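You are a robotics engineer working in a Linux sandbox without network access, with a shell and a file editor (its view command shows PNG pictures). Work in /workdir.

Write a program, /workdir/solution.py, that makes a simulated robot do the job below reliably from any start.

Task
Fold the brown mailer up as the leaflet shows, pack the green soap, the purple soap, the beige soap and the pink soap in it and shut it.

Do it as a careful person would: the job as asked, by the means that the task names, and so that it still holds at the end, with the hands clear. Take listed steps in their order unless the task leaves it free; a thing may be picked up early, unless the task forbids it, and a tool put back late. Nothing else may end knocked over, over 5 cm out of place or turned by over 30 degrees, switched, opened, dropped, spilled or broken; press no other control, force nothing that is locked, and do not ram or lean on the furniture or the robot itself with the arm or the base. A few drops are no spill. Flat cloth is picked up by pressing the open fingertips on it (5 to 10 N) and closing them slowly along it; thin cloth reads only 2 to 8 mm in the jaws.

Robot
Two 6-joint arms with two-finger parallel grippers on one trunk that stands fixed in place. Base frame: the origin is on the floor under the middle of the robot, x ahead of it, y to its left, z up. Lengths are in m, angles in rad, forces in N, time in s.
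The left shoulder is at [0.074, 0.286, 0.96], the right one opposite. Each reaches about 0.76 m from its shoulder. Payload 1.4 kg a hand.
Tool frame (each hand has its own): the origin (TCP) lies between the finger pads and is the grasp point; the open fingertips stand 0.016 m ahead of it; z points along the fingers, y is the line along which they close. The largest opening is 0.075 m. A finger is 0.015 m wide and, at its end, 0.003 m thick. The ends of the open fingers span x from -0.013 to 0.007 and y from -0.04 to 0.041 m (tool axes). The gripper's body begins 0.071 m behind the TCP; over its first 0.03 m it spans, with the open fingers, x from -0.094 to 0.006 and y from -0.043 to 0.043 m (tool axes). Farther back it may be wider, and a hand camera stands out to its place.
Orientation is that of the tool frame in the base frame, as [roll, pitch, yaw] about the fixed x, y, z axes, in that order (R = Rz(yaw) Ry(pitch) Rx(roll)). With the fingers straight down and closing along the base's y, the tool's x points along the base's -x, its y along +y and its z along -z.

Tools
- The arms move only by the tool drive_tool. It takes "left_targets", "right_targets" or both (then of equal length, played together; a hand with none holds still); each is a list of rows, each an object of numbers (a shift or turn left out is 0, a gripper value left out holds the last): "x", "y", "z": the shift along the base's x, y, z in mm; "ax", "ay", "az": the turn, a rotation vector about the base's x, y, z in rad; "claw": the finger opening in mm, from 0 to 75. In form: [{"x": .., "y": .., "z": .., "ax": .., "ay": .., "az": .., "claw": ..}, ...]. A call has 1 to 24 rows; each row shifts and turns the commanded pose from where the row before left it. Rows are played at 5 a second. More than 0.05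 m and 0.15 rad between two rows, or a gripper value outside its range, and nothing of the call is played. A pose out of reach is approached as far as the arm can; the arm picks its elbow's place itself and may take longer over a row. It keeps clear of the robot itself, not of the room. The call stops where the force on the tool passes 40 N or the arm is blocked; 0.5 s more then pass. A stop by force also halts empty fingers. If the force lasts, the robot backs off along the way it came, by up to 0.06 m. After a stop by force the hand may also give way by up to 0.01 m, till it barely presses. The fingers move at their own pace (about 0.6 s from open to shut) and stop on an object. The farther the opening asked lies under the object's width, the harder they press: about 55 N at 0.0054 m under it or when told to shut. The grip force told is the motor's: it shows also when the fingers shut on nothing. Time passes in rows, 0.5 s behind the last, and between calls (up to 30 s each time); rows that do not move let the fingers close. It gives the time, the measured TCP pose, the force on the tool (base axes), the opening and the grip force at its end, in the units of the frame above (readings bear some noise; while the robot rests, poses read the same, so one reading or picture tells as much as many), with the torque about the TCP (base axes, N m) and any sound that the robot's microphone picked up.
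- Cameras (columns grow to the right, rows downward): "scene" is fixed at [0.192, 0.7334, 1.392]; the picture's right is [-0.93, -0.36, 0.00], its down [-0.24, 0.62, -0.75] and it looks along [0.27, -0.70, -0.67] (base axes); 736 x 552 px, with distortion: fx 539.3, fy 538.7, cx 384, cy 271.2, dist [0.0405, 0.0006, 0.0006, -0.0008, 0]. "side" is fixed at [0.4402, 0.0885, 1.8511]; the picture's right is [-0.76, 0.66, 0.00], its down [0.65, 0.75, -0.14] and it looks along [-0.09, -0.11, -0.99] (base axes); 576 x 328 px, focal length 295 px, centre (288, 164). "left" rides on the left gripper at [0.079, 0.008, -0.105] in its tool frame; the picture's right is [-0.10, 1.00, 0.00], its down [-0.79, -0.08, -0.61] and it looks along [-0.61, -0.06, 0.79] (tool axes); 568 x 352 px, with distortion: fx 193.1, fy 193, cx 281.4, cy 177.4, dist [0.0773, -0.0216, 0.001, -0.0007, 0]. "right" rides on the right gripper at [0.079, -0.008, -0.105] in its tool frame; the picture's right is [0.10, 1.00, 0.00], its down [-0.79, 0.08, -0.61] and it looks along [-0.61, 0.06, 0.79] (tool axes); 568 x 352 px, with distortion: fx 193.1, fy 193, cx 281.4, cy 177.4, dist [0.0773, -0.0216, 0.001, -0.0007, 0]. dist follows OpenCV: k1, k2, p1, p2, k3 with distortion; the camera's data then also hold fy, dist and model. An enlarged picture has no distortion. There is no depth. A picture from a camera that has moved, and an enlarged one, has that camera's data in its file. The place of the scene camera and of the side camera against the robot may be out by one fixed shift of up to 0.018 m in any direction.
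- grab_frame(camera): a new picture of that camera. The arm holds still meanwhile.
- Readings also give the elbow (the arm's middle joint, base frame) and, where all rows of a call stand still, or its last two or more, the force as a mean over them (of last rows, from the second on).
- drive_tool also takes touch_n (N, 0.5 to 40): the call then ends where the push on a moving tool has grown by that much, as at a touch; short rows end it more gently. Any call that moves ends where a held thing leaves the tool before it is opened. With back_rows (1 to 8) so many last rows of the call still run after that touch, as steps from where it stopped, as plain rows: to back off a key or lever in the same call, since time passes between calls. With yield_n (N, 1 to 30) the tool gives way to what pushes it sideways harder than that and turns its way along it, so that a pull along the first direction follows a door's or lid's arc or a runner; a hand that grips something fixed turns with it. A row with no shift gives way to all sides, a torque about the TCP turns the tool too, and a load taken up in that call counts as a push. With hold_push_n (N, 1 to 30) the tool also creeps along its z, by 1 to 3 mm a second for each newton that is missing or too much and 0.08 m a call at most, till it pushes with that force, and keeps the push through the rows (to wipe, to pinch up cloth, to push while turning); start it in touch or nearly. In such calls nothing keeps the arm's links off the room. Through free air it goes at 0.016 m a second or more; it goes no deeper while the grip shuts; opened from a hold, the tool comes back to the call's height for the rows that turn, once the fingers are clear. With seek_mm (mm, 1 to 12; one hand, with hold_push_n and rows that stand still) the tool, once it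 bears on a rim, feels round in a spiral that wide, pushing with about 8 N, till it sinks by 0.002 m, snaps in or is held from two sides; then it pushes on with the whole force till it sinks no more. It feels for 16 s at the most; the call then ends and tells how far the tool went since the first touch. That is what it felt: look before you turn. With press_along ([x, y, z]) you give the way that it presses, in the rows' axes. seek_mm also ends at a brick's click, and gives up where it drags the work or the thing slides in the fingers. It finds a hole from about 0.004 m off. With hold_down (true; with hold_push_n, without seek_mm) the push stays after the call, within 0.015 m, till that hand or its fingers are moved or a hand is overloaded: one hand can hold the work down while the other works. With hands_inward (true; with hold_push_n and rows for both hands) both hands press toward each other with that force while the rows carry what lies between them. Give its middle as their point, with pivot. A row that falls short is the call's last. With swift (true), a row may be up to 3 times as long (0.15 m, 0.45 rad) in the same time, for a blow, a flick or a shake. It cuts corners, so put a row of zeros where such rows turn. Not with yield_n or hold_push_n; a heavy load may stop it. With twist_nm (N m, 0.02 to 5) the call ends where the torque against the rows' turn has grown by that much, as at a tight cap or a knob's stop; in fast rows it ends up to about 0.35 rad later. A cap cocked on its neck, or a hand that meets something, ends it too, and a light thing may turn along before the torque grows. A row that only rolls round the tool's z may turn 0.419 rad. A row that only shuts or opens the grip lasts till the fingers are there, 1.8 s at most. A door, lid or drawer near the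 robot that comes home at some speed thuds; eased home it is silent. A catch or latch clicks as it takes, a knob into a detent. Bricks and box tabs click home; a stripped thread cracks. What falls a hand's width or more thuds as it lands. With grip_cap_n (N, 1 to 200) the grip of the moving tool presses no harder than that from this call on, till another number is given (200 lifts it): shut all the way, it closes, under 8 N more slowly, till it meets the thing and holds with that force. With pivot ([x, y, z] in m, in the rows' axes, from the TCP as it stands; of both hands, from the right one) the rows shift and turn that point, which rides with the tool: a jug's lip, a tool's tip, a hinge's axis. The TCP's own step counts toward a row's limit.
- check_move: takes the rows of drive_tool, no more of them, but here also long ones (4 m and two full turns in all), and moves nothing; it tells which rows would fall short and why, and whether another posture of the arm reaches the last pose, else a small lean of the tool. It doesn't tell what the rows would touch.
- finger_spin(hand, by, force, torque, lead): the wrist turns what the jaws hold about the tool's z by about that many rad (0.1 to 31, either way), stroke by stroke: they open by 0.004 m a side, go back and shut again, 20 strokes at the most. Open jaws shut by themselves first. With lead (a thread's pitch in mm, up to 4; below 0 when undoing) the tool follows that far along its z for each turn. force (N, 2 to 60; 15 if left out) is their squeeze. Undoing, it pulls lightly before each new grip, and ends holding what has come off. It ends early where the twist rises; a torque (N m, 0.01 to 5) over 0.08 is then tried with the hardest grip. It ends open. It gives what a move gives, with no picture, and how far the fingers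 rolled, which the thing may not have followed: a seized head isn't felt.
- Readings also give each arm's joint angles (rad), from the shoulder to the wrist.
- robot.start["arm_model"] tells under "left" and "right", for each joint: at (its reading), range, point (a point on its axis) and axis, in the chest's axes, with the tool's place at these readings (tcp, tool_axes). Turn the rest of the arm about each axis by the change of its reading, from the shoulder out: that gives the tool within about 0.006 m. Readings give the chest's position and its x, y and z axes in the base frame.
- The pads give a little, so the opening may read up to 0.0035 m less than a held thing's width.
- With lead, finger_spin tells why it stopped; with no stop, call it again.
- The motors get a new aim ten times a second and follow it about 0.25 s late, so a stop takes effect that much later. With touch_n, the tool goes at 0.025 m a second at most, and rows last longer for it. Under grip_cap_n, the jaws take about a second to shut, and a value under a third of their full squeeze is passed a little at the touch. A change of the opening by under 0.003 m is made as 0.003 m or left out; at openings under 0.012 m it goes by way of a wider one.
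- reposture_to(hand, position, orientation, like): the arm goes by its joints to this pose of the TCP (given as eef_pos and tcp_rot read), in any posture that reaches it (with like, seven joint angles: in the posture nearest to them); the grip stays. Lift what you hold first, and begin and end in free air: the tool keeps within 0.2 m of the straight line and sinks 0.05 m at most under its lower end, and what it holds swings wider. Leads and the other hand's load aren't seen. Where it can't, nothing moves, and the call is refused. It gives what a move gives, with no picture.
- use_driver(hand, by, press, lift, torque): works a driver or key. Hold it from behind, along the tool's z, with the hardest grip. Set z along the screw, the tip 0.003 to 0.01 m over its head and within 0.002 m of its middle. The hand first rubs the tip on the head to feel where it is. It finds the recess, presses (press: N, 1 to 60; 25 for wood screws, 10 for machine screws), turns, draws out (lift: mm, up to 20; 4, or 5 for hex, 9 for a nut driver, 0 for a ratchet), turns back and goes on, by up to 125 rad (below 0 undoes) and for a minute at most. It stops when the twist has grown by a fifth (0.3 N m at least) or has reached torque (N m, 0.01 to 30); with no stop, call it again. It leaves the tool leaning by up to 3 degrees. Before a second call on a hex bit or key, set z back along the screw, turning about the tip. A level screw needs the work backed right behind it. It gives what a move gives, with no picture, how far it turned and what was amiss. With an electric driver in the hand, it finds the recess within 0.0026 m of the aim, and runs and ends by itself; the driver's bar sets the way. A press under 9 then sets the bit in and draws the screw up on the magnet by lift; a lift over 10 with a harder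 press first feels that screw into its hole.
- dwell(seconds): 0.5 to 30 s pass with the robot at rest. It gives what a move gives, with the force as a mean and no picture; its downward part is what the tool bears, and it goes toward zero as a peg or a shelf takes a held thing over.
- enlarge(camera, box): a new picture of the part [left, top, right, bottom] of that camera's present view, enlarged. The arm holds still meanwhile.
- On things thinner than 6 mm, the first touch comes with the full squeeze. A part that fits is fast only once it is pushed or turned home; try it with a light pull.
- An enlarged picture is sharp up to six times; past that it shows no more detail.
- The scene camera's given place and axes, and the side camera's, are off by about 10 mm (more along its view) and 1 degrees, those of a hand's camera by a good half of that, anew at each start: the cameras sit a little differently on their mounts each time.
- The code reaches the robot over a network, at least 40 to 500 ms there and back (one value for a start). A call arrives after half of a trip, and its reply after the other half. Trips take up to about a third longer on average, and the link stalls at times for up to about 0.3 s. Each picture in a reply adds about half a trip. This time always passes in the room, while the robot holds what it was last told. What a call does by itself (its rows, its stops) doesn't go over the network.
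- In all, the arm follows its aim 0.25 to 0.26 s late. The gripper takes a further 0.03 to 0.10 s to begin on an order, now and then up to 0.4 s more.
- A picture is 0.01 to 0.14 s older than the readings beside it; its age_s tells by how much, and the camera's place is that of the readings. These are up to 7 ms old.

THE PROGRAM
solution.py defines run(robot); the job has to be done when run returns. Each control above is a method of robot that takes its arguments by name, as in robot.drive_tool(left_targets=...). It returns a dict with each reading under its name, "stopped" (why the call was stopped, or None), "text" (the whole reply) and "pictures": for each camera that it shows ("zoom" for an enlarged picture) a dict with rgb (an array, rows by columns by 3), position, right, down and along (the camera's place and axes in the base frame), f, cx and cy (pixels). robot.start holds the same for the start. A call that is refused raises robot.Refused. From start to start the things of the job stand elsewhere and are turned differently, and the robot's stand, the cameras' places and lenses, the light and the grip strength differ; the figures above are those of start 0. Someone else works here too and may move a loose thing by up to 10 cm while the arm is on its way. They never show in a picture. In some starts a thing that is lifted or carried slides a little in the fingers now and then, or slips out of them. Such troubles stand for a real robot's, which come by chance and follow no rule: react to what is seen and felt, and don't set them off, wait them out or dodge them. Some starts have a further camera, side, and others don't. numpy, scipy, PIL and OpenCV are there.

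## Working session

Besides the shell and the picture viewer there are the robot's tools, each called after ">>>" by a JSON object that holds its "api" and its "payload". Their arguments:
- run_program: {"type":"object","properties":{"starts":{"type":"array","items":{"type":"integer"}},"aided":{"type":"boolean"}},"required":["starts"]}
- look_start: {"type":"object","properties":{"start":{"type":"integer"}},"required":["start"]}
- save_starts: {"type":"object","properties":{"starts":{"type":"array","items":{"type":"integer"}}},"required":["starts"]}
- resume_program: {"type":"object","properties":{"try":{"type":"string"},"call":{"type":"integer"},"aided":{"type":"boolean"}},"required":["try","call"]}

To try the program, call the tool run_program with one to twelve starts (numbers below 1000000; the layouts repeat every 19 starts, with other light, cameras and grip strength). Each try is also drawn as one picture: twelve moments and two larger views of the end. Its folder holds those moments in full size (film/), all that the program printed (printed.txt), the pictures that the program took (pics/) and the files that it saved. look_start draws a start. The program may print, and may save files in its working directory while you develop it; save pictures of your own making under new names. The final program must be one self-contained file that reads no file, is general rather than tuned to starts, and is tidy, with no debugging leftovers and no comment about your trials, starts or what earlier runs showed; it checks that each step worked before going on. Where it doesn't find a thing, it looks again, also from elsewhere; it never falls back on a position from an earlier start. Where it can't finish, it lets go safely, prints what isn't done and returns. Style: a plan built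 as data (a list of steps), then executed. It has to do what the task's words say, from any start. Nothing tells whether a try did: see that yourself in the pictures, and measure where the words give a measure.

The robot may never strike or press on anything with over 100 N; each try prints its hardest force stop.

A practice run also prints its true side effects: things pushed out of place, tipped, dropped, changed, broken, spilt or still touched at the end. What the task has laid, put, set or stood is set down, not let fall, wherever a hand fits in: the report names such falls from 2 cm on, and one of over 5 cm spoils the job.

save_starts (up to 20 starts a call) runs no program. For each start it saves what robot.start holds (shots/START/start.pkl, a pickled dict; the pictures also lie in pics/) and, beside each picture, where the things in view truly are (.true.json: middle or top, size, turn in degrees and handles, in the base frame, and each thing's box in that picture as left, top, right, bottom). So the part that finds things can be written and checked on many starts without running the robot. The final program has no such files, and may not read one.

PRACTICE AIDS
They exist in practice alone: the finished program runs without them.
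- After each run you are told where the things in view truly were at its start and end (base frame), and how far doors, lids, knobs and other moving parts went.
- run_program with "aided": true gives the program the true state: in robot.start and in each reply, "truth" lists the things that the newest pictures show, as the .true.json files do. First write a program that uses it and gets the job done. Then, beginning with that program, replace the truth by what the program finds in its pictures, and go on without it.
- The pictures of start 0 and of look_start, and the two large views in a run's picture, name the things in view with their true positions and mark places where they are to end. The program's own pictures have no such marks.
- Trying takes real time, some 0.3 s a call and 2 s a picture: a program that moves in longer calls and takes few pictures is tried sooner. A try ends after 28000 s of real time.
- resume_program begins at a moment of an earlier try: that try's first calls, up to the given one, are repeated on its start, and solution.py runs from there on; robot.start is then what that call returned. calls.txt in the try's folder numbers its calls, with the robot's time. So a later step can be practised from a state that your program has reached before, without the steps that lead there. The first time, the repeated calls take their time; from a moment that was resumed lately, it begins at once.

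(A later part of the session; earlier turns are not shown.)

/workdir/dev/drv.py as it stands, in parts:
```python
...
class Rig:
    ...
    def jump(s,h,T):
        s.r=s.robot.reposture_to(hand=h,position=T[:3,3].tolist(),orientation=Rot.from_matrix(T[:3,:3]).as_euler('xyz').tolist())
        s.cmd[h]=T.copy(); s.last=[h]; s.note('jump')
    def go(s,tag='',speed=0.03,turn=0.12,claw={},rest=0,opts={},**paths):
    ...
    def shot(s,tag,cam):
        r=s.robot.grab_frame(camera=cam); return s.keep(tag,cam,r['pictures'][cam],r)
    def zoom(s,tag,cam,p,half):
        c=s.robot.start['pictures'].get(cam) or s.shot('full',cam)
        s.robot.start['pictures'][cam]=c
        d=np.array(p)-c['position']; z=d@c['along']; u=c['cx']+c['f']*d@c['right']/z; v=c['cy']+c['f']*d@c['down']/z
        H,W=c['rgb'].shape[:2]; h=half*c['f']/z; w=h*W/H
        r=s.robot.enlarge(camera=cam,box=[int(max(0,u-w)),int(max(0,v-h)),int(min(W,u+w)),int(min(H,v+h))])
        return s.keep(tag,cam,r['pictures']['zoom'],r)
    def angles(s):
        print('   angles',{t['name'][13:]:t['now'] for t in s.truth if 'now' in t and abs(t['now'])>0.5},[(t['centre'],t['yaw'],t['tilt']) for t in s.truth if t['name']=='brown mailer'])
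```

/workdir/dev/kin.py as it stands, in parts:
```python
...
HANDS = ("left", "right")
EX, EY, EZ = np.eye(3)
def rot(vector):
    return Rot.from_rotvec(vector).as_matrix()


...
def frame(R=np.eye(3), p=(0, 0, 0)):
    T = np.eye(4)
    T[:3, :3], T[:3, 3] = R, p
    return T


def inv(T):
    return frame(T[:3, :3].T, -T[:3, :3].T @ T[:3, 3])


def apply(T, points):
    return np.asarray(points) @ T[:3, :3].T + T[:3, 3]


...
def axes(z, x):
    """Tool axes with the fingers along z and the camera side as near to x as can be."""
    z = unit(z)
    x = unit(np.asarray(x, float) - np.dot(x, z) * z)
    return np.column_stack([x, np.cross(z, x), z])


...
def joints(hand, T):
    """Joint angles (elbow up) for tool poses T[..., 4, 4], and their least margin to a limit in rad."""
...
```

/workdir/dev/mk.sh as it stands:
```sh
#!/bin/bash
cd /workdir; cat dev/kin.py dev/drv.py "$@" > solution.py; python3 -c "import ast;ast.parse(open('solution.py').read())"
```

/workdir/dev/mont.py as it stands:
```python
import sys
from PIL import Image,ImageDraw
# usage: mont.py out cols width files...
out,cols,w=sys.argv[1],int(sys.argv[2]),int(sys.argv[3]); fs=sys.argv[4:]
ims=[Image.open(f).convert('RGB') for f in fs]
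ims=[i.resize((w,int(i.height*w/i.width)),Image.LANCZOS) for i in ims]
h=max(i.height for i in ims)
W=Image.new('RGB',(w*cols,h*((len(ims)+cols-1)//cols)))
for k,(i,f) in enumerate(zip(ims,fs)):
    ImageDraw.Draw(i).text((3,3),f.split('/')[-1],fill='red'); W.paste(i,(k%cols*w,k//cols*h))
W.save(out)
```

View /tmp/m.png

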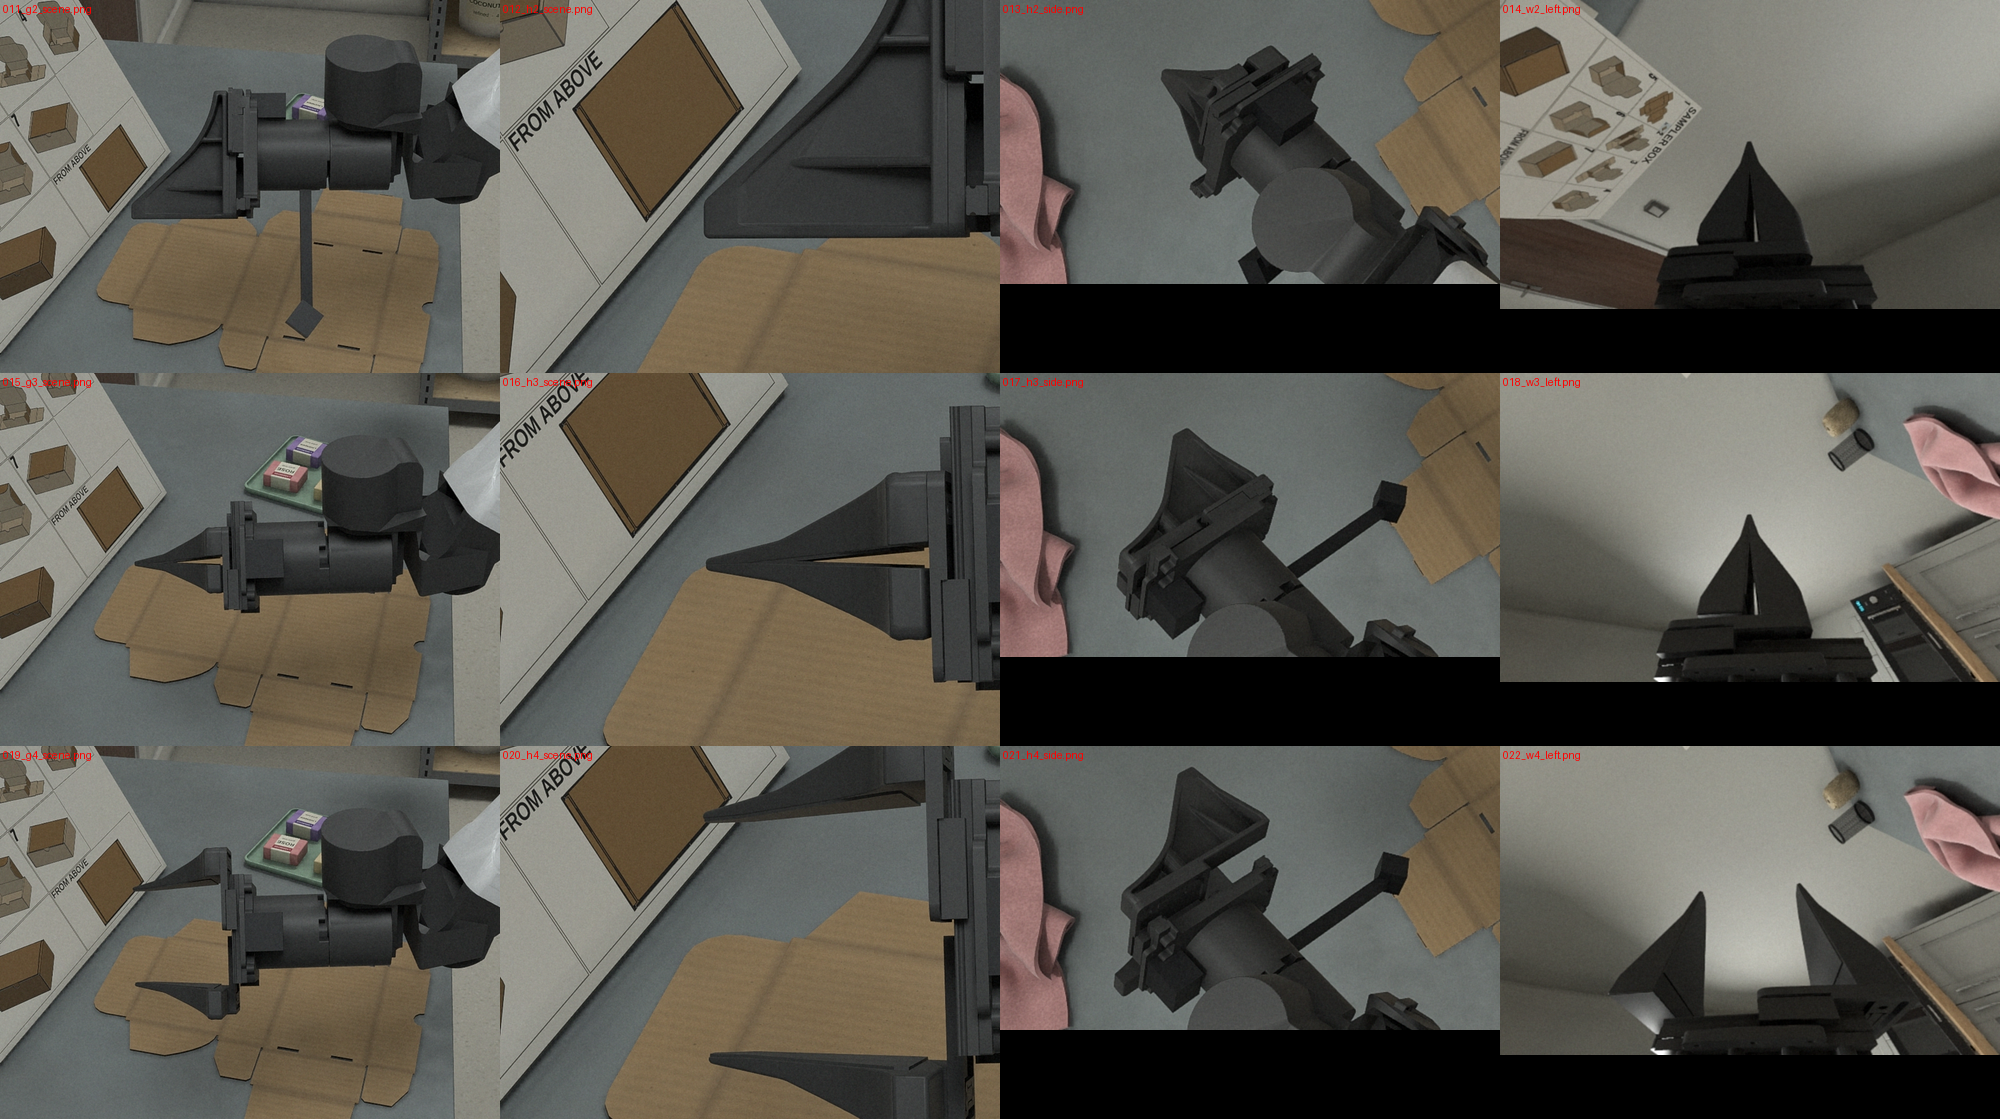

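```bash
cd /workdir/runs/004_start5; cat > /tmp/a.py <<'E'
import sys,pickle,glob,cv2; sys.path.insert(0,'/workdir/dev')
from kin import *
from PIL import Image
def proj(c,P):
    d=P-np.array(c['position']); z=d@c['along']; x=d@c['right']/z; y=d@c['down']/z
    return c['cx']+c['f']*x,c['cy']+c.get('fy',c['f'])*y
M=frame(rot(EZ*np.radians(-96)),[0.437,0.179,0.742])
r=0.00025
Y,X=np.meshgrid(np.arange(0.29,-0.13,-r),np.arange(-0.22,0.22,r),indexing='ij')
P=apply(M,np.dstack([X,Y,X*0]))
acc=np.zeros(X.shape+(3,));W=np.zeros(X.shape)
for f in sorted(glob.glob('*tile*.pkl')):
    c=pickle.load(open(f,'rb'))['pic'];im=np.array(Image.open(f[:-3]+'png'))
    u,v=proj(c,P);h,w=im.shape[:2]
    wt=np.clip(np.minimum(np.minimum(u,w-1-u),np.minimum(v,h-1-v)),0,40)**2
    acc+=cv2.remap(im,u.astype('f4'),v.astype('f4'),1)*wt[...,None];W+=wt
o=(acc/(W[...,None]+1e-9)).astype('u1')
np.save('/tmp/blank.npy',o)
o=np.clip(o*1.6,0,255).astype('u1')
for x in np.arange(-0.2,0.21,0.02):
    cv2.putText(o,'%d'%round(x*1000),(int((x+0.22)/r)-10,12),0,0.45,(255,255,0),1)
    for y in np.arange(-0.12,0.29,0.02):
        cv2.circle(o,(round((x+0.22)/r),round((0.29-y)/r)),1,(255,0,0),-1)
        cv2.putText(o,'%d'%round(y*1000),(0,int((0.29-y)/r)+4),0,0.45,(255,255,0),1)
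Image.fromarray(o).save('/tmp/m.png')
E
python3 /tmp/a.py
```

```text
(no output)
```

View /tmp/m.png

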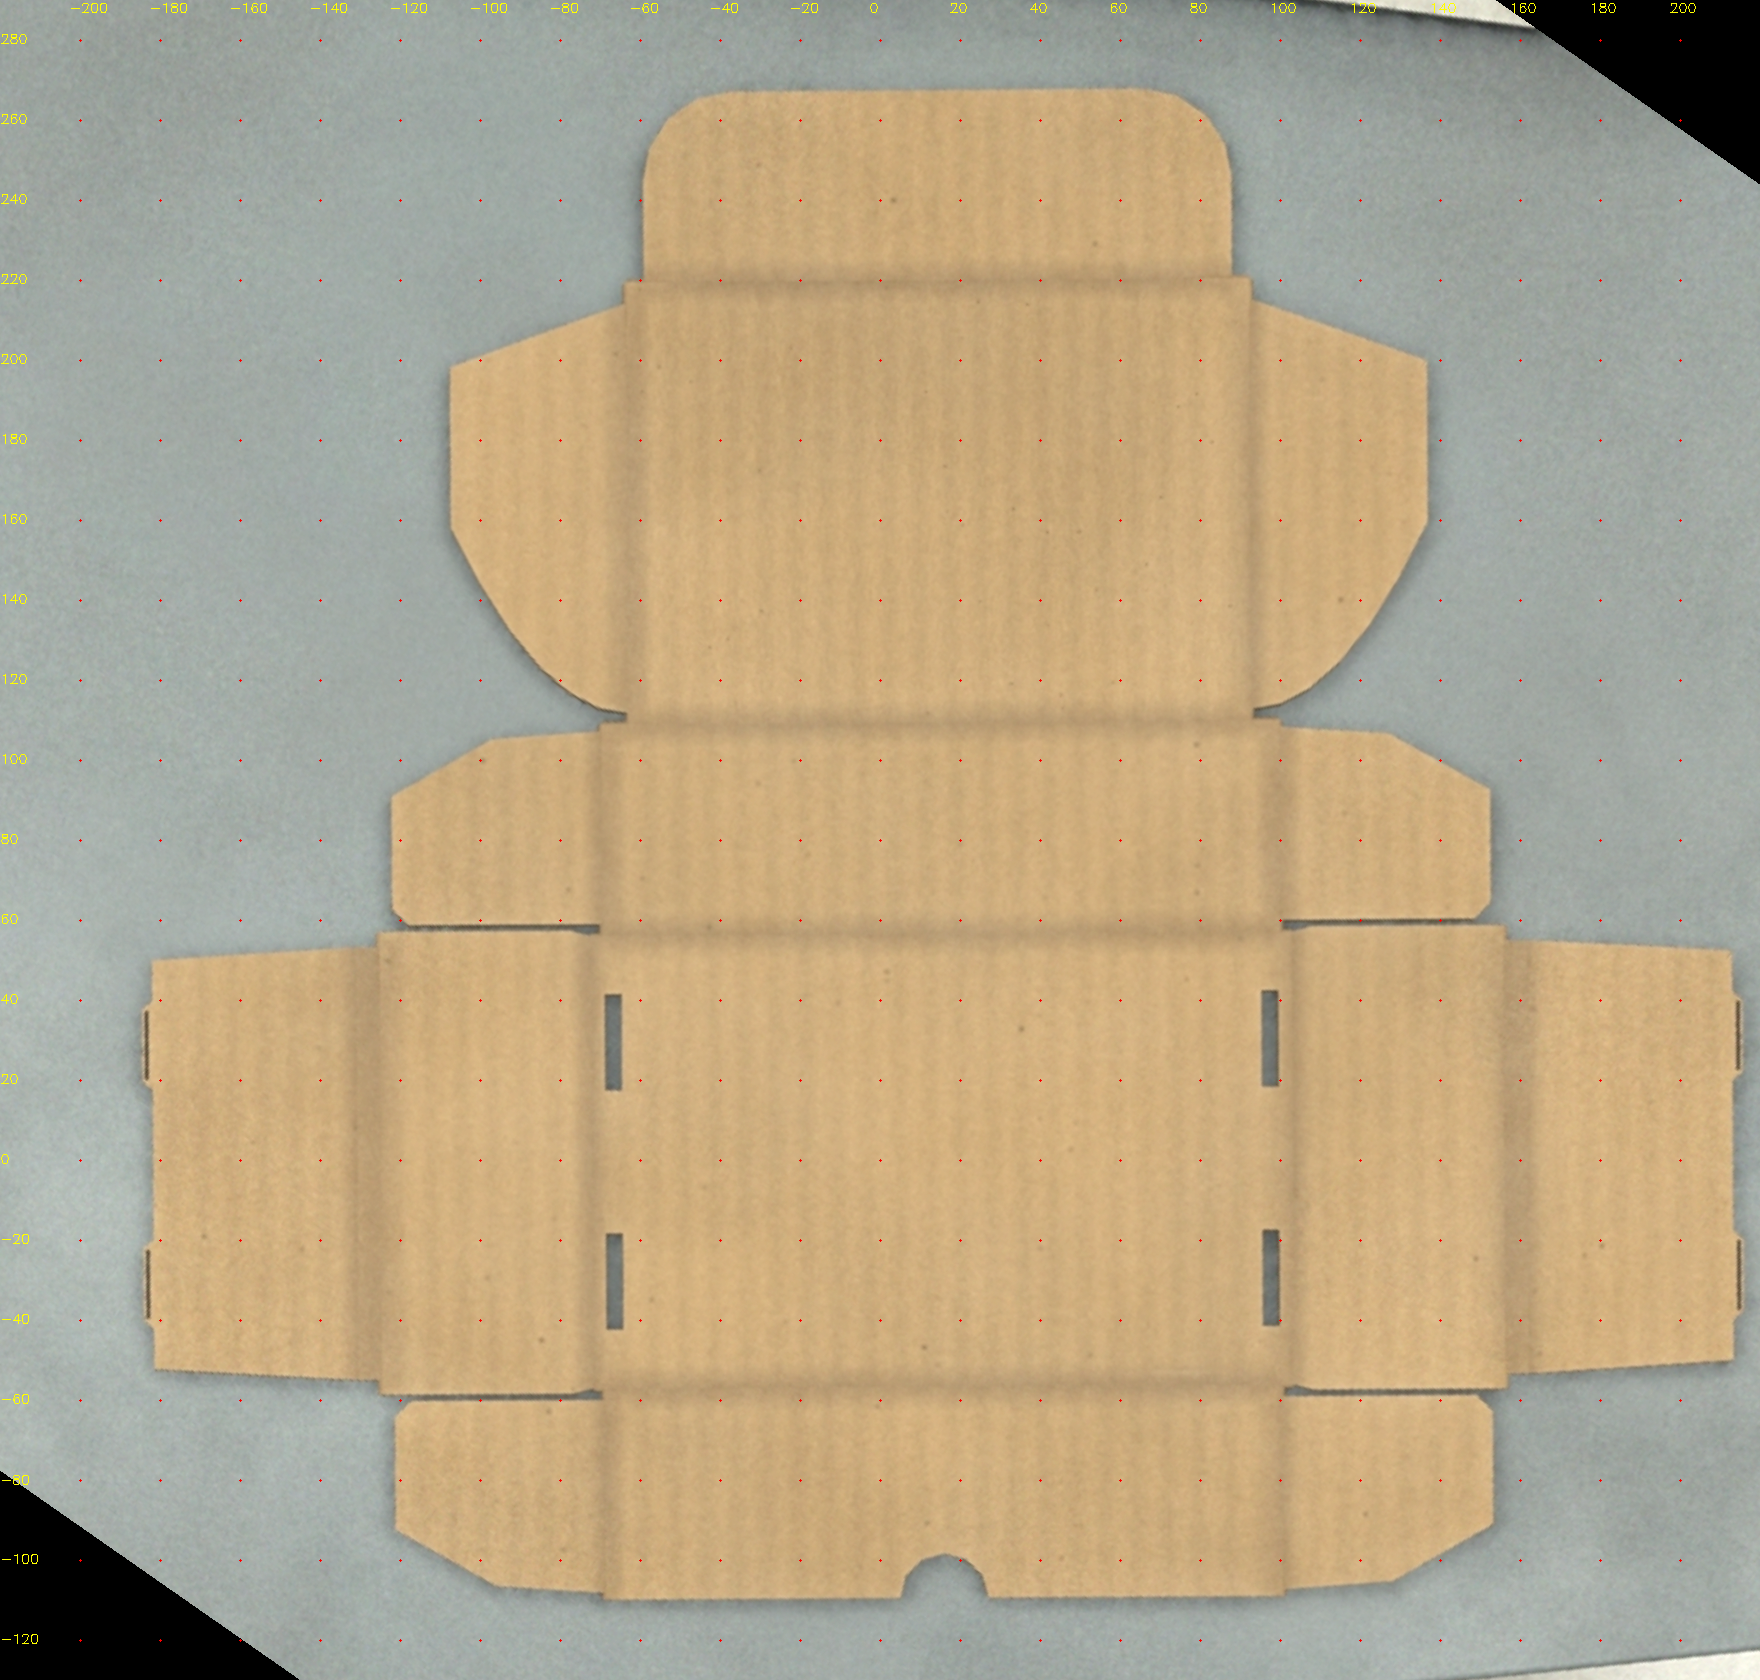

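```bash
cd /workdir; cat > /tmp/a.py <<'E'
import sys,pickle,glob,json,collections; sys.path.insert(0,'/workdir/dev')
from kin import *
np.set_printoptions(precision=1,suppress=True)
acc=collections.defaultdict(list)
for s in range(19):
    th={}
    for f in glob.glob(f'shots/{s}/pics/*.true.json'):
        for t in json.load(open(f))['things']: th[t['name']]=t
    m=th['brown mailer']; Mi=inv(frame(rot(EZ*np.radians(m['yaw'])),m['centre']))
    for k,t in th.items():
        if 'pivot' in t:
            a=np.r_[apply(Mi,t['pivot'])*1000,apply(Mi,t['centre'])*1000,apply(Mi,t.get('handles',[t['centre']])[0])*1000,Mi[:3,:3]@t['axis'],t['shut_open']]
            acc[k].append(a)
    if s==5: print([ (k,v) for k,v in th.items() if 'tray' in k])
for k,v in sorted(acc.items()): print(k[13:].ljust(18),len(v),np.mean(v,0))
E
python3 /tmp/a.py
```

```text
[('green soap tray', {'name': 'green soap tray', 'centre': [0.475, -0.141, 0.745], 'size': [0.17, 0.16, 0.01], 'yaw': -20.0, 'tilt': 0, 'foot_top_z': [0.74, 0.75], 'box': [91, 153, 191, 222]})]
back wall          19 [-0.1 56.2  0.  -0.2 82.5  0.  -0.2 82.5  0.   1.   0.   0.  90.   0. ]
front wall         19 [ -0.1 -56.4   0.   -0.1 -82.2   0.   -0.1 -82.2   0.   -1.   -0.    0.
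  90.    0. ]
left back ear      6 [ -84.1   83.4    0.  -108.6   81.4    0.  -128.4   77.3    0.     0.
    1.     0.    90.     0. ]
left front ear     17 [ -84.2  -83.     0.  -108.9  -81.     0.  -128.4  -77.     0.    -0.
    1.     0.    90.     0. ]
left inner wall    4 [-145.4    0.8    0.  -171.     0.9    0.  -189.3    0.8    0.     0.
    1.     0.    90.     0. ]
left lid wing      3 [ -76.7  162.8    0.   -96.   166.1    0.  -112.7  178.1    0.     0.
    1.     0.    90.     0. ]
left outer wall    17 [ -87.1   -0.1    0.  -113.6    0.     0.  -113.6    0.     0.    -0.
    1.     0.    90.     0. ]
left wall top      12 [-139.6   -0.2    0.  -142.8   -0.2    0.  -142.8   -0.2    0.     0.
    1.     0.    90.     0. ]
lid                2 [ -0.1 108.3   0.   -0.5 163.3   0.   -0.5 163.3   0.    1.   -0.    0.
  90.    0. ]
right back ear     14 [ 83.8  83.2   0.  108.7  81.2   0.  128.2  77.2   0.    0.   -1.    0.
  90.    0. ]
right front ear    19 [ 84.1 -83.1   0.  108.7 -81.    0.  128.4 -77.    0.    0.   -1.    0.
  90.    0. ]
right inner wall   13 [145.5   0.2   0.  171.2   0.2   0.  189.1   0.4   0.    0.   -1.    0.
  90.    0. ]
right lid wing     5 [ 76.9 162.4   0.   96.3 165.5   0.  113.  177.9   0.   -0.   -1.    0.
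  90.    0. ]
right outer wall   17 [ 87.1   0.1   0.  113.5   0.1   0.  113.5   0.1   0.    0.   -1.    0.
  90.    0. ]
right wall top     16 [139.4   0.1   0.  142.4   0.3   0.  142.4   0.3   0.    0.   -1.    0.
  90.    0. ]
```

```bash
cd /workdir; cat >> dev/drv.py <<'E'
def mailer(truth):
    m=[t for t in truth if t['name']=='brown mailer'][0]
    return frame(rot(EZ*np.radians(m['yaw'])),m['centre'])
def tipat(M,p,R,tip=(0,0,0.016)):
    return M@frame(R,np.array(p)-R@np.array(tip))
rad=np.radians
E
cat > dev/e2.py <<'E'
def run(robot):
    g=Rig(robot); M=mailer(robot.start['truth'])
    def st(tag):
        g.truth=g.r['truth']; g.angles()
    D=axes(-EZ,-EY)
    RL=rot(-EY*rad(15))@D; RR=rot(EY*rad(25))@D
    L=lambda x,y,z:tipat(M,[x/1e3,y/1e3,z/1e3],RL)
    Rr=lambda x,y,z:tipat(M,[x/1e3,y/1e3,z/1e3],RR)
    print(joints('left',L(-30,0,0)),joints('right',Rr(200,0,0)))
    g.jump('left',L(-30,0,100)); g.jump('right',Rr(215,0,100))
    g.go(left=L(-30,0,25),right=Rr(215,0,25),claw=dict(left=0,right=0),rest=2)
    g.shot('a','left'); g.shot('a','right')
    g.go('hold',left=[L(-30,0,z) for z in (15,10,5,0)],rest=2)
    g.go('hold',left=L(-30,0,-5),rest=2)
    g.go('hold',left=L(-30,0,-10),rest=2)
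    g.go('hold',left=L(-30,0,-15),rest=2)
    g.shot('b','left')
    g.go('down',right=Rr(215,0,0),speed=0.005,rest=2)
    g.go('down',right=Rr(215,0,-5),speed=0.005,rest=2)
    g.shot('b','right')
    g.zoom('b','scene',apply(M,[0.17,0,0.02]),0.07)
    for x in (205,195,188,181):
        g.go('in',right=Rr(x,0,-5),speed=0.005,rest=2); st('')
    g.shot('c','right')
    g.zoom('c','scene',apply(M,[0.17,0,0.02]),0.07)
    for x,z in ((181,3),(180,10),(178,20),(172,30)):
        g.go('up',right=Rr(x,0,z),speed=0.005,rest=2); st('')
        g.zoom('d','scene',apply(M,[0.17,0,0.02]),0.07); g.angles()
E
dev/mk.sh dev/e2.py
```

```text
(no output)
```

>>> {"api": "run_program", "payload": {"starts": [11], "aided": true}}

```text
start 11: the program ran to its end; ended at 31 s after 28 calls; force stops 0; side effects: sampler is still touched; picture: runs/005_start11/film.png
truly, at the start (base frame, m): brown mailer middle [0.373, 0.154, 0.741], turned -109.0 degrees; green soap middle [0.428, -0.239, 0.754], turned 149.0 degrees; brown mailer inside top [0.377, 0.152, 0.742], turned -109.0 degrees; purple soap middle [0.358, -0.204, 0.754], turned 152.0 degrees; beige soap middle [0.396, -0.303, 0.754], turned 155.0 degrees; pink soap middle [0.326, -0.269, 0.754], turned 158.0 degrees; green soap tray middle [0.377, -0.254, 0.745], turned 154.0 degrees; brown mailer right front ear middle [0.261, 0.077, 0.741], turned to -0.0 degrees (shut 90.0, open 0.0); brown mailer right wall top middle [0.327, 0.019, 0.741], turned to 0.0 degrees (shut 90.0, open 0.0); brown mailer right inner wall middle [0.318, -0.008, 0.741], turned to 0.0 degrees (shut 90.0, open 0.0); brown mailer right outer wall middle [0.337, 0.046, 0.741], turned to -0.0 degrees (shut 90.0,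 open 0.0); brown mailer right back ear middle [0.415, 0.024, 0.741], turned to 0.0 degrees (shut 90.0, open 0.0); brown mailer front wall middle [0.295, 0.18, 0.741], turned to 0.0 degrees (shut 90.0, open 0.0); brown mailer back wall middle [0.451, 0.127, 0.741], turned to -0.0 degrees (shut 90.0, open 0.0); brown mailer right lid wing middle [0.498, 0.009, 0.741], turned to 0.0 degrees (shut 90.0, open 0.0); brown mailer left front ear middle [0.332, 0.283, 0.741], turned to -0.0 degrees (shut 90.0, open 0.0)
truly, at the end (base frame, m): brown mailer middle [0.373, 0.153, 0.741], turned -109.0 degrees; green soap middle [0.428, -0.239, 0.754], turned 149.0 degrees; brown mailer inside top [0.377, 0.152, 0.742], turned -109.0 degrees; purple soap middle [0.358, -0.204, 0.754], turned 152.0 degrees; beige soap middle [0.396, -0.303, 0.754], turned 155.0 degrees; pink soap middle [0.326, -0.269, 0.754], turned 158.0 degrees; brown mailer right inner wall middle [0.318, -0.009, 0.741], turned to 0.0 degrees (shut 90.0, open 0.0); brown mailer right wall top middle [0.327, 0.018, 0.741], turned to -0.0 degrees (shut 90.0, open 0.0); brown mailer left outer wall middle [0.41, 0.261, 0.741], turned to 0.0 degrees (shut 90.0, open 0.0); brown mailer right outer wall middle [0.337, 0.046, 0.741], turned to -0.0 degrees (shut 90.0, open 0.0); brown mailer back wall middle [0.451, 0.127, 0.741], turned to 0.0 degrees (shut 90.0, open 0.0); brown mailer front wall middle [0.295, 0.18, 0.741], turned to 0.0 degrees (shut 90.0, open 0.0); brown mailer left wall top middle [0.419, 0.288, 0.741], turned to -0.0 degrees (shut 90.0, open 0.0); brown mailer left back ear middle [0.485, 0.23, 0.741], turned to 0.0 degrees (shut 90.0, open 0.0); brown mailer left front ear middle [0.332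, 0.283, 0.741], turned to 0.0 degrees (shut 90.0, open 0.0); brown mailer right front ear middle [0.261, 0.077, 0.741], turned to -0.0 degrees (shut 90.0, open 0.0)
truly, parts that move: brown mailer right front ear turns from 90 (shut) to 0 (open) degrees: -0 at the start, -0 to -0 on the way, -0 at the end; brown mailer right wall top turns from 90 (shut) to 0 (open) degrees: 0 at the start, 0 to 0 on the way, -0 at the end; brown mailer right inner wall turns from 90 (shut) to 0 (open) degrees: 0 at the start, 0 to 0 on the way, 0 at the end; brown mailer right outer wall turns from 90 (shut) to 0 (open) degrees: -0 at the start, -0 to -0 on the way, -0 at the end; brown mailer right back ear turns from 90 (shut) to 0 (open) degrees: 0 at the start, 0 to 0 on the way, 0 at the end; brown mailer front wall turns from 90 (shut) to 0 (open) degrees: 0 at the start, 0 to 0 on the way, 0 at the end; brown mailer back wall turns from 90 (shut) to 0 (open) degrees: -0 at the start, -0 to -0 on the way, 0 at the end; brown mailer right lid wing turns from 90 (shut) to 0 (open) degrees: 0 at the start, 0 to 0 on the way, 0 at the end
73789,  1.76717383,  0.65689534, -0.2603093 ,
        0.10921459]), np.float64(0.8791046620817902)) (array([ 0.59180136,  0.53682117,  2.26710695, -0.01843598,  0.25772494,
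        0.97004304]), np.float64(0.7868930520783599))
[jump] t=1.2 l:[382.7 193.6 864.4] e[-1.4  7.3  7.9] a[2.7 0.9 4.3] F[1.5, -0.7, 0.7] w75.0
[jump] t=2.5 r:[289.4 -69.6 843.6] e[-11.4 -13.9 -11.9] a[-4.5  2.6  2.7] F[3.4, 1.2, 0.2] w75.0
[] t=4.2 l:[388.6 189.4 791.3] e[4.5 3.1 9.8] a[ 0.8 -0.5  1.2] F[0.9, 1.2, 1.5] w0.0 r:[303.1 -56.  785. ] e[ 2.3 -0.3  4.5] a[-0.5 -0.8  0.4] F[0.0, 0.6, 1.9] w0.0
[hold] t=7.0 l:[390.1 189.  767.7] e[ 6.   2.7 11.2] a[ 0.7 -0.8  1.1] F[-0.6, -0.5, 2.0] w0.0
[hold] t=8.3 l:[389.9 188.7 762.3] e[ 5.8  2.4 10.8] a[ 0.7 -0.8  1.1] F[1.1, 0.9, 1.5] w0.0
[hold] t=9.6 l:[389.7 188.7 757.9] e[ 5.6  2.4 11.4] a[ 0.7 -0.5  1.1] F[0.9, 1.2, 3.2] w0.0
[hold] t=10.9 l:[389.7 188.8 757.4] e[ 5.6  2.5 15.9] a[ 0.7 -0.5  1.1] F[0.3, 1.2, 4.9] w0.0
[down] t=13.5 r:[304.7 -54.9 761.4] e[3.9 0.8 5.9] a[-0.3 -1.1  0.3] F[0.2, 0.4, 2.3] w0.0
[down] t=14.9 r:[304.  -55.3 756.3] e[3.2 0.4 5.8] a[-0.3 -1.   0.3] F[1.0, 0.6, 3.2] w0.0
[in] t=17.4 r:[301.  -52.5 752.3] e[-3.1 -6.3  1.8] a[-0.5 -0.1 -0.1] F[-1.9, -2.2, 1.5] w0.0
   angles {} [([0.373, 0.153, 0.741], -109.0, 0)]
[in] t=18.9 r:[306.6 -40.3 754.2] e[-0.7 -3.5  3.7] a[ 0.2 -0.6  0.1] F[-2.4, -3.0, 1.7] w0.0
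   angles {} [([0.373, 0.153, 0.741], -109.0, 0)]
[in] t=20.4 r:[309.9 -32.  755.8] e[ 0.3 -1.8  5.3] a[ 0.8 -0.9  0.2] F[-1.8, -2.6, 1.1] w0.0
   angles {} [([0.373, 0.153, 0.741], -109.0, 0)]
[in] t=21.9 r:[312.9 -24.5 756.2] e[ 1.  -1.   5.7] a[ 1.2 -1.1  0.4] F[-2.7, -3.4, 1.4] w0.0
   angles {} [([0.373, 0.153, 0.741], -109.0, 0)]
[up] t=24.4 r:[309.2 -27.  755.5] e[-2.7 -3.5 -3. ] a[ 0.5 -0.2  0.3] F[-1.4, -1.4, -0.8] w0.0
   angles {} [([0.373, 0.153, 0.741], -109.0, 0)]
   angles {} [([0.373, 0.153, 0.741], -109.0, 0)]
[up] t=26.5 r:[307.6 -27.8 756.1] e[-4.6 -5.2 -9.4] a[-0.1  0.6  0.3] F[-0.6, -1.2, -2.3] w0.0
   angles {} [([0.373, 0.153, 0.741], -109.0, 0)]
   angles {} [([0.373, 0.153, 0.741], -109.0, 0)]
[up] t=28.7 r:[307.1 -26.6 763. ] e[ -5.7  -5.9 -12.5] a[-0.3  1.1  0.3] F[-0.6, -1.0, -3.3] w0.0
   angles {} [([0.373, 0.153, 0.741], -109.0, 0)]
   angles {} [([0.373, 0.153, 0.741], -109.0, 0)]
[up] t=31.0 r:[309.3 -20.8 772.9] e[ -5.5  -5.8 -12.6] a[-0.2  1.2  0.3] F[0.2, -0.3, -3.2] w0.0
   angles {} [([0.373, 0.153, 0.741], -109.0, 0)]
   angles {} [([0.373, 0.153, 0.741], -109.0, 0)]
```

```bash
cd /workdir/runs/005_start11; python3 ../../dev/mont.py /tmp/m.png 4 500 0*.png
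```

```text
(no output)
```

View /tmp/m.png

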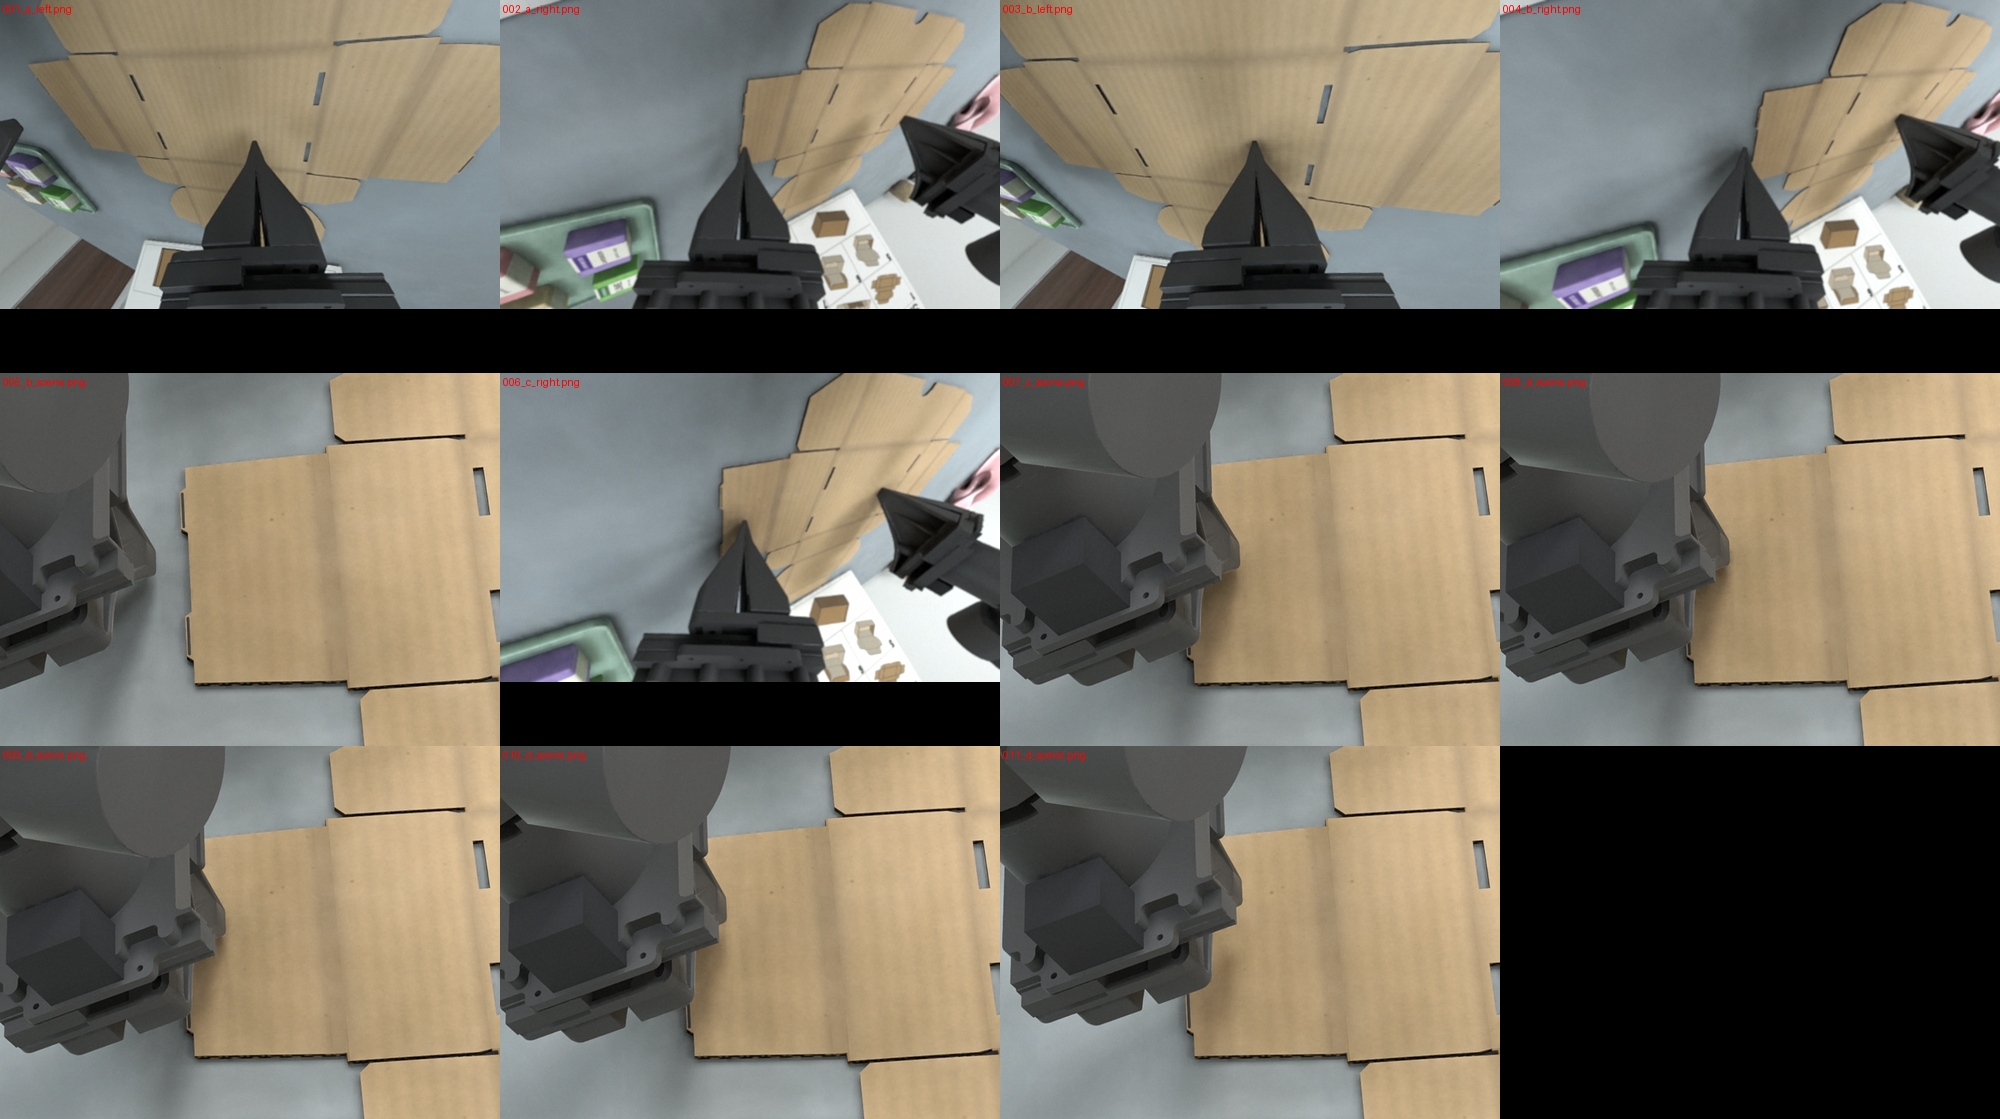

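```bash
cd /workdir; cat > dev/e3.py <<'E'
def run(robot):
    g=Rig(robot); rng=np.random.default_rng(1)
    D=axes(-EZ,-EX); out=[]
    base={'left':np.array([0.35,0.25,0.88]),'right':np.array([0.35,-0.2,0.88])}
    cur={h:frame(rot(-EY*0.3)@D,base[h]) for h in HANDS}
    for h in HANDS: g.jump(h,cur[h])
    g.note=lambda t:None
    for i in range(90):
        big=i%3==0
        for h in HANDS:
            while 1:
                if big: T=frame(rot(rng.uniform(-1,1,3)*[0.4,0.3,0.8])@rot(-EY*0.3)@D,base[h]+rng.uniform(-1,1,3)*[0.1,0.08,0.03])
                else: T=frame(rot(rng.normal(size=3)*0.02)@cur[h][:3,:3],cur[h][:3,3]+rng.normal(size=3)*0.008)
                if joints(h,T)[1]>0.1 and apply(T,[0.079,0,-0.105])[2]>0.85: break
            cur[h]=T
        r=g.go(left=cur['left'],right=cur['right'],speed=0.02,turn=0.1)
        out.append((dict(g.cmd),{k:v for k,v in r.items() if k not in('pictures','truth')}))
        if i%3==0:
            r=g.r=robot.dwell(seconds=1.0); out.append((dict(g.cmd),{k:v for k,v in r.items() if k not in('pictures','truth')}))
    pickle.dump(out,open('fr.pkl','wb'))
E
dev/mk.sh dev/e3.py
```

```text
(no output)
```

>>> {"api": "run_program", "payload": {"starts": [11,5]}}

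```text
start 11: the program ran to its end; ended at 195 s after 122 calls; force stops 0; side effects: none; picture: runs/006_start11/film.png
truly, at the start (base frame, m): brown mailer middle [0.373, 0.154, 0.741], turned -109.0 degrees; green soap middle [0.428, -0.239, 0.754], turned 149.0 degrees; brown mailer inside top [0.377, 0.152, 0.742], turned -109.0 degrees; purple soap middle [0.358, -0.204, 0.754], turned 152.0 degrees; beige soap middle [0.396, -0.303, 0.754], turned 155.0 degrees; pink soap middle [0.326, -0.269, 0.754], turned 158.0 degrees; green soap tray middle [0.377, -0.254, 0.745], turned 154.0 degrees; brown mailer right front ear middle [0.261, 0.077, 0.741], turned to -0.0 degrees (shut 90.0, open 0.0); brown mailer right wall top middle [0.327, 0.019, 0.741], turned to 0.0 degrees (shut 90.0, open 0.0); brown mailer right inner wall middle [0.318, -0.008, 0.741], turned to 0.0 degrees (shut 90.0, open 0.0); brown mailer right outer wall middle [0.337, 0.046, 0.741], turned to -0.0 degrees (shut 90.0, open 0.0); brown mailer right back ear middle [0.415, 0.024, 0.741], turned to 0.0 degrees (shut 90.0, open 0.0); brown mailer front wall middle [0.295, 0.18, 0.741], turned to 0.0 degrees (shut 90.0, open 0.0); brown mailer back wall middle [0.451, 0.127, 0.741], turned to -0.0 degrees (shut 90.0, open 0.0); brown mailer right lid wing middle [0.498, 0.009, 0.741], turned to 0.0 degrees (shut 90.0, open 0.0); brown mailer left front ear middle [0.332, 0.283, 0.741], turned to -0.0 degrees (shut 90.0, open 0.0)
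truly, at the end (base frame, m): brown mailer middle [0.373, 0.154, 0.741], turned -109.0 degrees; green soap middle [0.428, -0.239, 0.754], turned 149.0 degrees; brown mailer inside top [0.377, 0.152, 0.742], turned -109.0 degrees; purple soap middle [0.358, -0.204, 0.754], turned 152.0 degrees; beige soap middle [0.396, -0.303, 0.754], turned 155.0 degrees; pink soap middle [0.326, -0.269, 0.754], turned 158.0 degrees; brown mailer left wall top middle [0.419, 0.288, 0.741], turned to 0.0 degrees (shut 90.0, open 0.0); brown mailer left outer wall middle [0.41, 0.261, 0.741], turned to -0.0 degrees (shut 90.0, open 0.0); brown mailer left inner wall middle [0.428, 0.316, 0.741], turned to 0.0 degrees (shut 90.0, open 0.0); brown mailer left front ear middle [0.332, 0.283, 0.741], turned to -0.0 degrees (shut 90.0, open 0.0); brown mailer left back ear middle [0.485, 0.23, 0.741], turned to 0.0 degrees (shut 90.0, open 0.0); green soap tray middle [0.377, -0.254, 0.745], turned 154.0 degrees; brown mailer front wall middle [0.295, 0.18, 0.741], turned to 0.0 degrees (shut 90.0, open 0.0); brown mailer back wall middle [0.451, 0.127, 0.741], turned to -0.0 degrees (shut 90.0, open 0.0); brown mailer left lid wing middle [0.561, 0.191, 0.741], turned to 0.0 degrees (shut 90.0, open 0.0); brown mailer lid middle [0.528, 0.101, 0.741], turned to -0.0 degrees (shut 90.0, open 0.0)
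truly, parts that move: brown mailer right front ear turns from 90 (shut) to 0 (open) degrees: -0 at the start, -0 to -0 on the way, -0 at the end; brown mailer right wall top turns from 90 (shut) to 0 (open) degrees: 0 at the start, 0 to 0 on the way, 0 at the end; brown mailer right inner wall turns from 90 (shut) to 0 (open) degrees: 0 at the start, 0 to 0 on the way, 0 at the end; brown mailer right outer wall turns from 90 (shut) to 0 (open) degrees: -0 at the start, -0 to -0 on the way, -0 at the end; brown mailer right back ear turns from 90 (shut) to 0 (open) degrees: 0 at the start, 0 to 0 on the way, 0 at the end; brown mailer front wall turns from 90 (shut) to 0 (open) degrees: 0 at the start, 0 to 0 on the way, 0 at the end; brown mailer back wall turns from 90 (shut) to 0 (open) degrees: -0 at the start, -0 to -0 on the way, -0 at the end; brown mailer right lid wing turns from 90 (shut) to 0 (open) degrees: 0 at the start, 0 to 0 on the way, 0 at the end
[jump] t=1.3 l:[338.8 248.4 876.3] e[-11.2  -1.6  -3.7] a[-0.3  4.2  2.3] F[4.4, -2.3, -0.5] w75.0
[jump] t=2.5 r:[ 335.9 -202.5  874.9] e[-14.1  -2.5  -5.1] a[-0.5  4.7  1.6] F[3.6, 0.2, 0.9] w75.0

start 5: the program ran to its end; ended at 228 s after 122 calls; force stops 0; side effects: none; picture: runs/006_start5/film.png
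truly, at the start (base frame, m): brown mailer middle [0.437, 0.179, 0.741], turned -96.0 degrees; green soap middle [0.427, -0.162, 0.754], turned -24.0 degrees; brown mailer inside top [0.441, 0.179, 0.742], turned -96.0 degrees; purple soap middle [0.5, -0.188, 0.754], turned -21.0 degrees; beige soap middle [0.451, -0.094, 0.754], turned -18.0 degrees; pink soap middle [0.524, -0.12, 0.754], turned -15.0 degrees; green soap tray middle [0.475, -0.141, 0.745], turned -20.0 degrees; brown mailer front wall middle [0.355, 0.187, 0.741], turned to 0.0 degrees (shut 90.0, open 0.0); brown mailer right front ear middle [0.346, 0.079, 0.741], turned to -0.0 degrees (shut 90.0, open 0.0); brown mailer right inner wall middle [0.421, 0.009, 0.741], turned to 0.0 degrees (shut 90.0, open 0.0); brown mailer left front ear middle [0.367, 0.295, 0.741], turned to -0.0 degrees (shut 90.0, open 0.0); brown mailer right outer wall middle [0.426, 0.066, 0.741], turned to -0.0 degrees (shut 90.0, open 0.0); brown mailer right wall top middle [0.423, 0.037, 0.741], turned to 0.0 degrees (shut 90.0, open 0.0); brown mailer left outer wall middle [0.448, 0.292, 0.741], turned to -0.0 degrees (shut 90.0, open 0.0); brown mailer left wall top middle [0.451, 0.321, 0.741], turned to 0.0 degrees (shut 90.0, open 0.0); brown mailer back wall middle [0.519, 0.171, 0.741], turned to -0.0 degrees (shut 90.0, open 0.0)
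truly, at the end (base frame, m): brown mailer middle [0.437, 0.179, 0.741], turned -96.0 degrees; green soap middle [0.427, -0.162, 0.754], turned -24.0 degrees; brown mailer inside top [0.441, 0.179, 0.742], turned -96.0 degrees; purple soap middle [0.5, -0.188, 0.754], turned -21.0 degrees; beige soap middle [0.451, -0.094, 0.754], turned -18.0 degrees; pink soap middle [0.524, -0.12, 0.754], turned -15.0 degrees; brown mailer left outer wall middle [0.448, 0.292, 0.741], turned to -0.0 degrees (shut 90.0, open 0.0); brown mailer left front ear middle [0.367, 0.295, 0.741], turned to -0.0 degrees (shut 90.0, open 0.0); brown mailer left wall top middle [0.451, 0.321, 0.741], turned to 0.0 degrees (shut 90.0, open 0.0); brown mailer left inner wall middle [0.453, 0.349, 0.741], turned to 0.0 degrees (shut 90.0, open 0.0); brown mailer front wall middle [0.355, 0.187, 0.741], turned to 0.0 degrees (shut 90.0, open 0.0); brown mailer left back ear middle [0.528, 0.28, 0.741], turned to 0.0 degrees (shut 90.0, open 0.0); brown mailer back wall middle [0.519, 0.171, 0.741], turned to -0.0 degrees (shut 90.0, open 0.0); brown mailer left lid wing middle [0.611, 0.259, 0.741], turned to 0.0 degrees (shut 90.0, open 0.0); brown mailer right front ear middle [0.346, 0.079, 0.741], turned to -0.0 degrees (shut 90.0, open 0.0); brown mailer right outer wall middle [0.426, 0.066, 0.741], turned to -0.0 degrees (shut 90.0, open 0.0)
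truly, parts that move: brown mailer front wall turns from 90 (shut) to 0 (open) degrees: 0 at the start, 0 to 0 on the way, 0 at the end; brown mailer right front ear turns from 90 (shut) to 0 (open) degrees: -0 at the start, -0 to -0 on the way, -0 at the end; brown mailer right inner wall turns from 90 (shut) to 0 (open) degrees: 0 at the start, 0 to 0 on the way, 0 at the end; brown mailer left front ear turns from 90 (shut) to 0 (open) degrees: -0 at the start, -0 to -0 on the way, -0 at the end; brown mailer right outer wall turns from 90 (shut) to 0 (open) degrees: -0 at the start, -0 to -0 on the way, -0 at the end; brown mailer right wall top turns from 90 (shut) to 0 (open) degrees: 0 at the start, 0 to 0 on the way, 0 at the end; brown mailer left outer wall turns from 90 (shut) to 0 (open) degrees: -0 at the start, -0 to -0 on the way, -0 at the end; brown mailer left wall top turns from 90 (shut) to 0 (open) degrees: 0 at the start, 0 to 0 on the way, 0 at the end
[jump] t=1.3 l:[334.6 249.  874.4] e[-15.4  -1.   -5.6] a[-0.4  5.   1.5] F[4.0, -0.8, -0.3] w74.9
[jump] t=2.9 r:[ 336.4 -196.6  875.2] e[-13.6   3.4  -4.8] a[-0.2  4.6  0. ] F[3.5, 1.7, 0.4] w74.9
```

```bash
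ls /workdir/runs
```

```text
002_start0
003_start0
004_start5
005_start11
006_start11
006_start5
```

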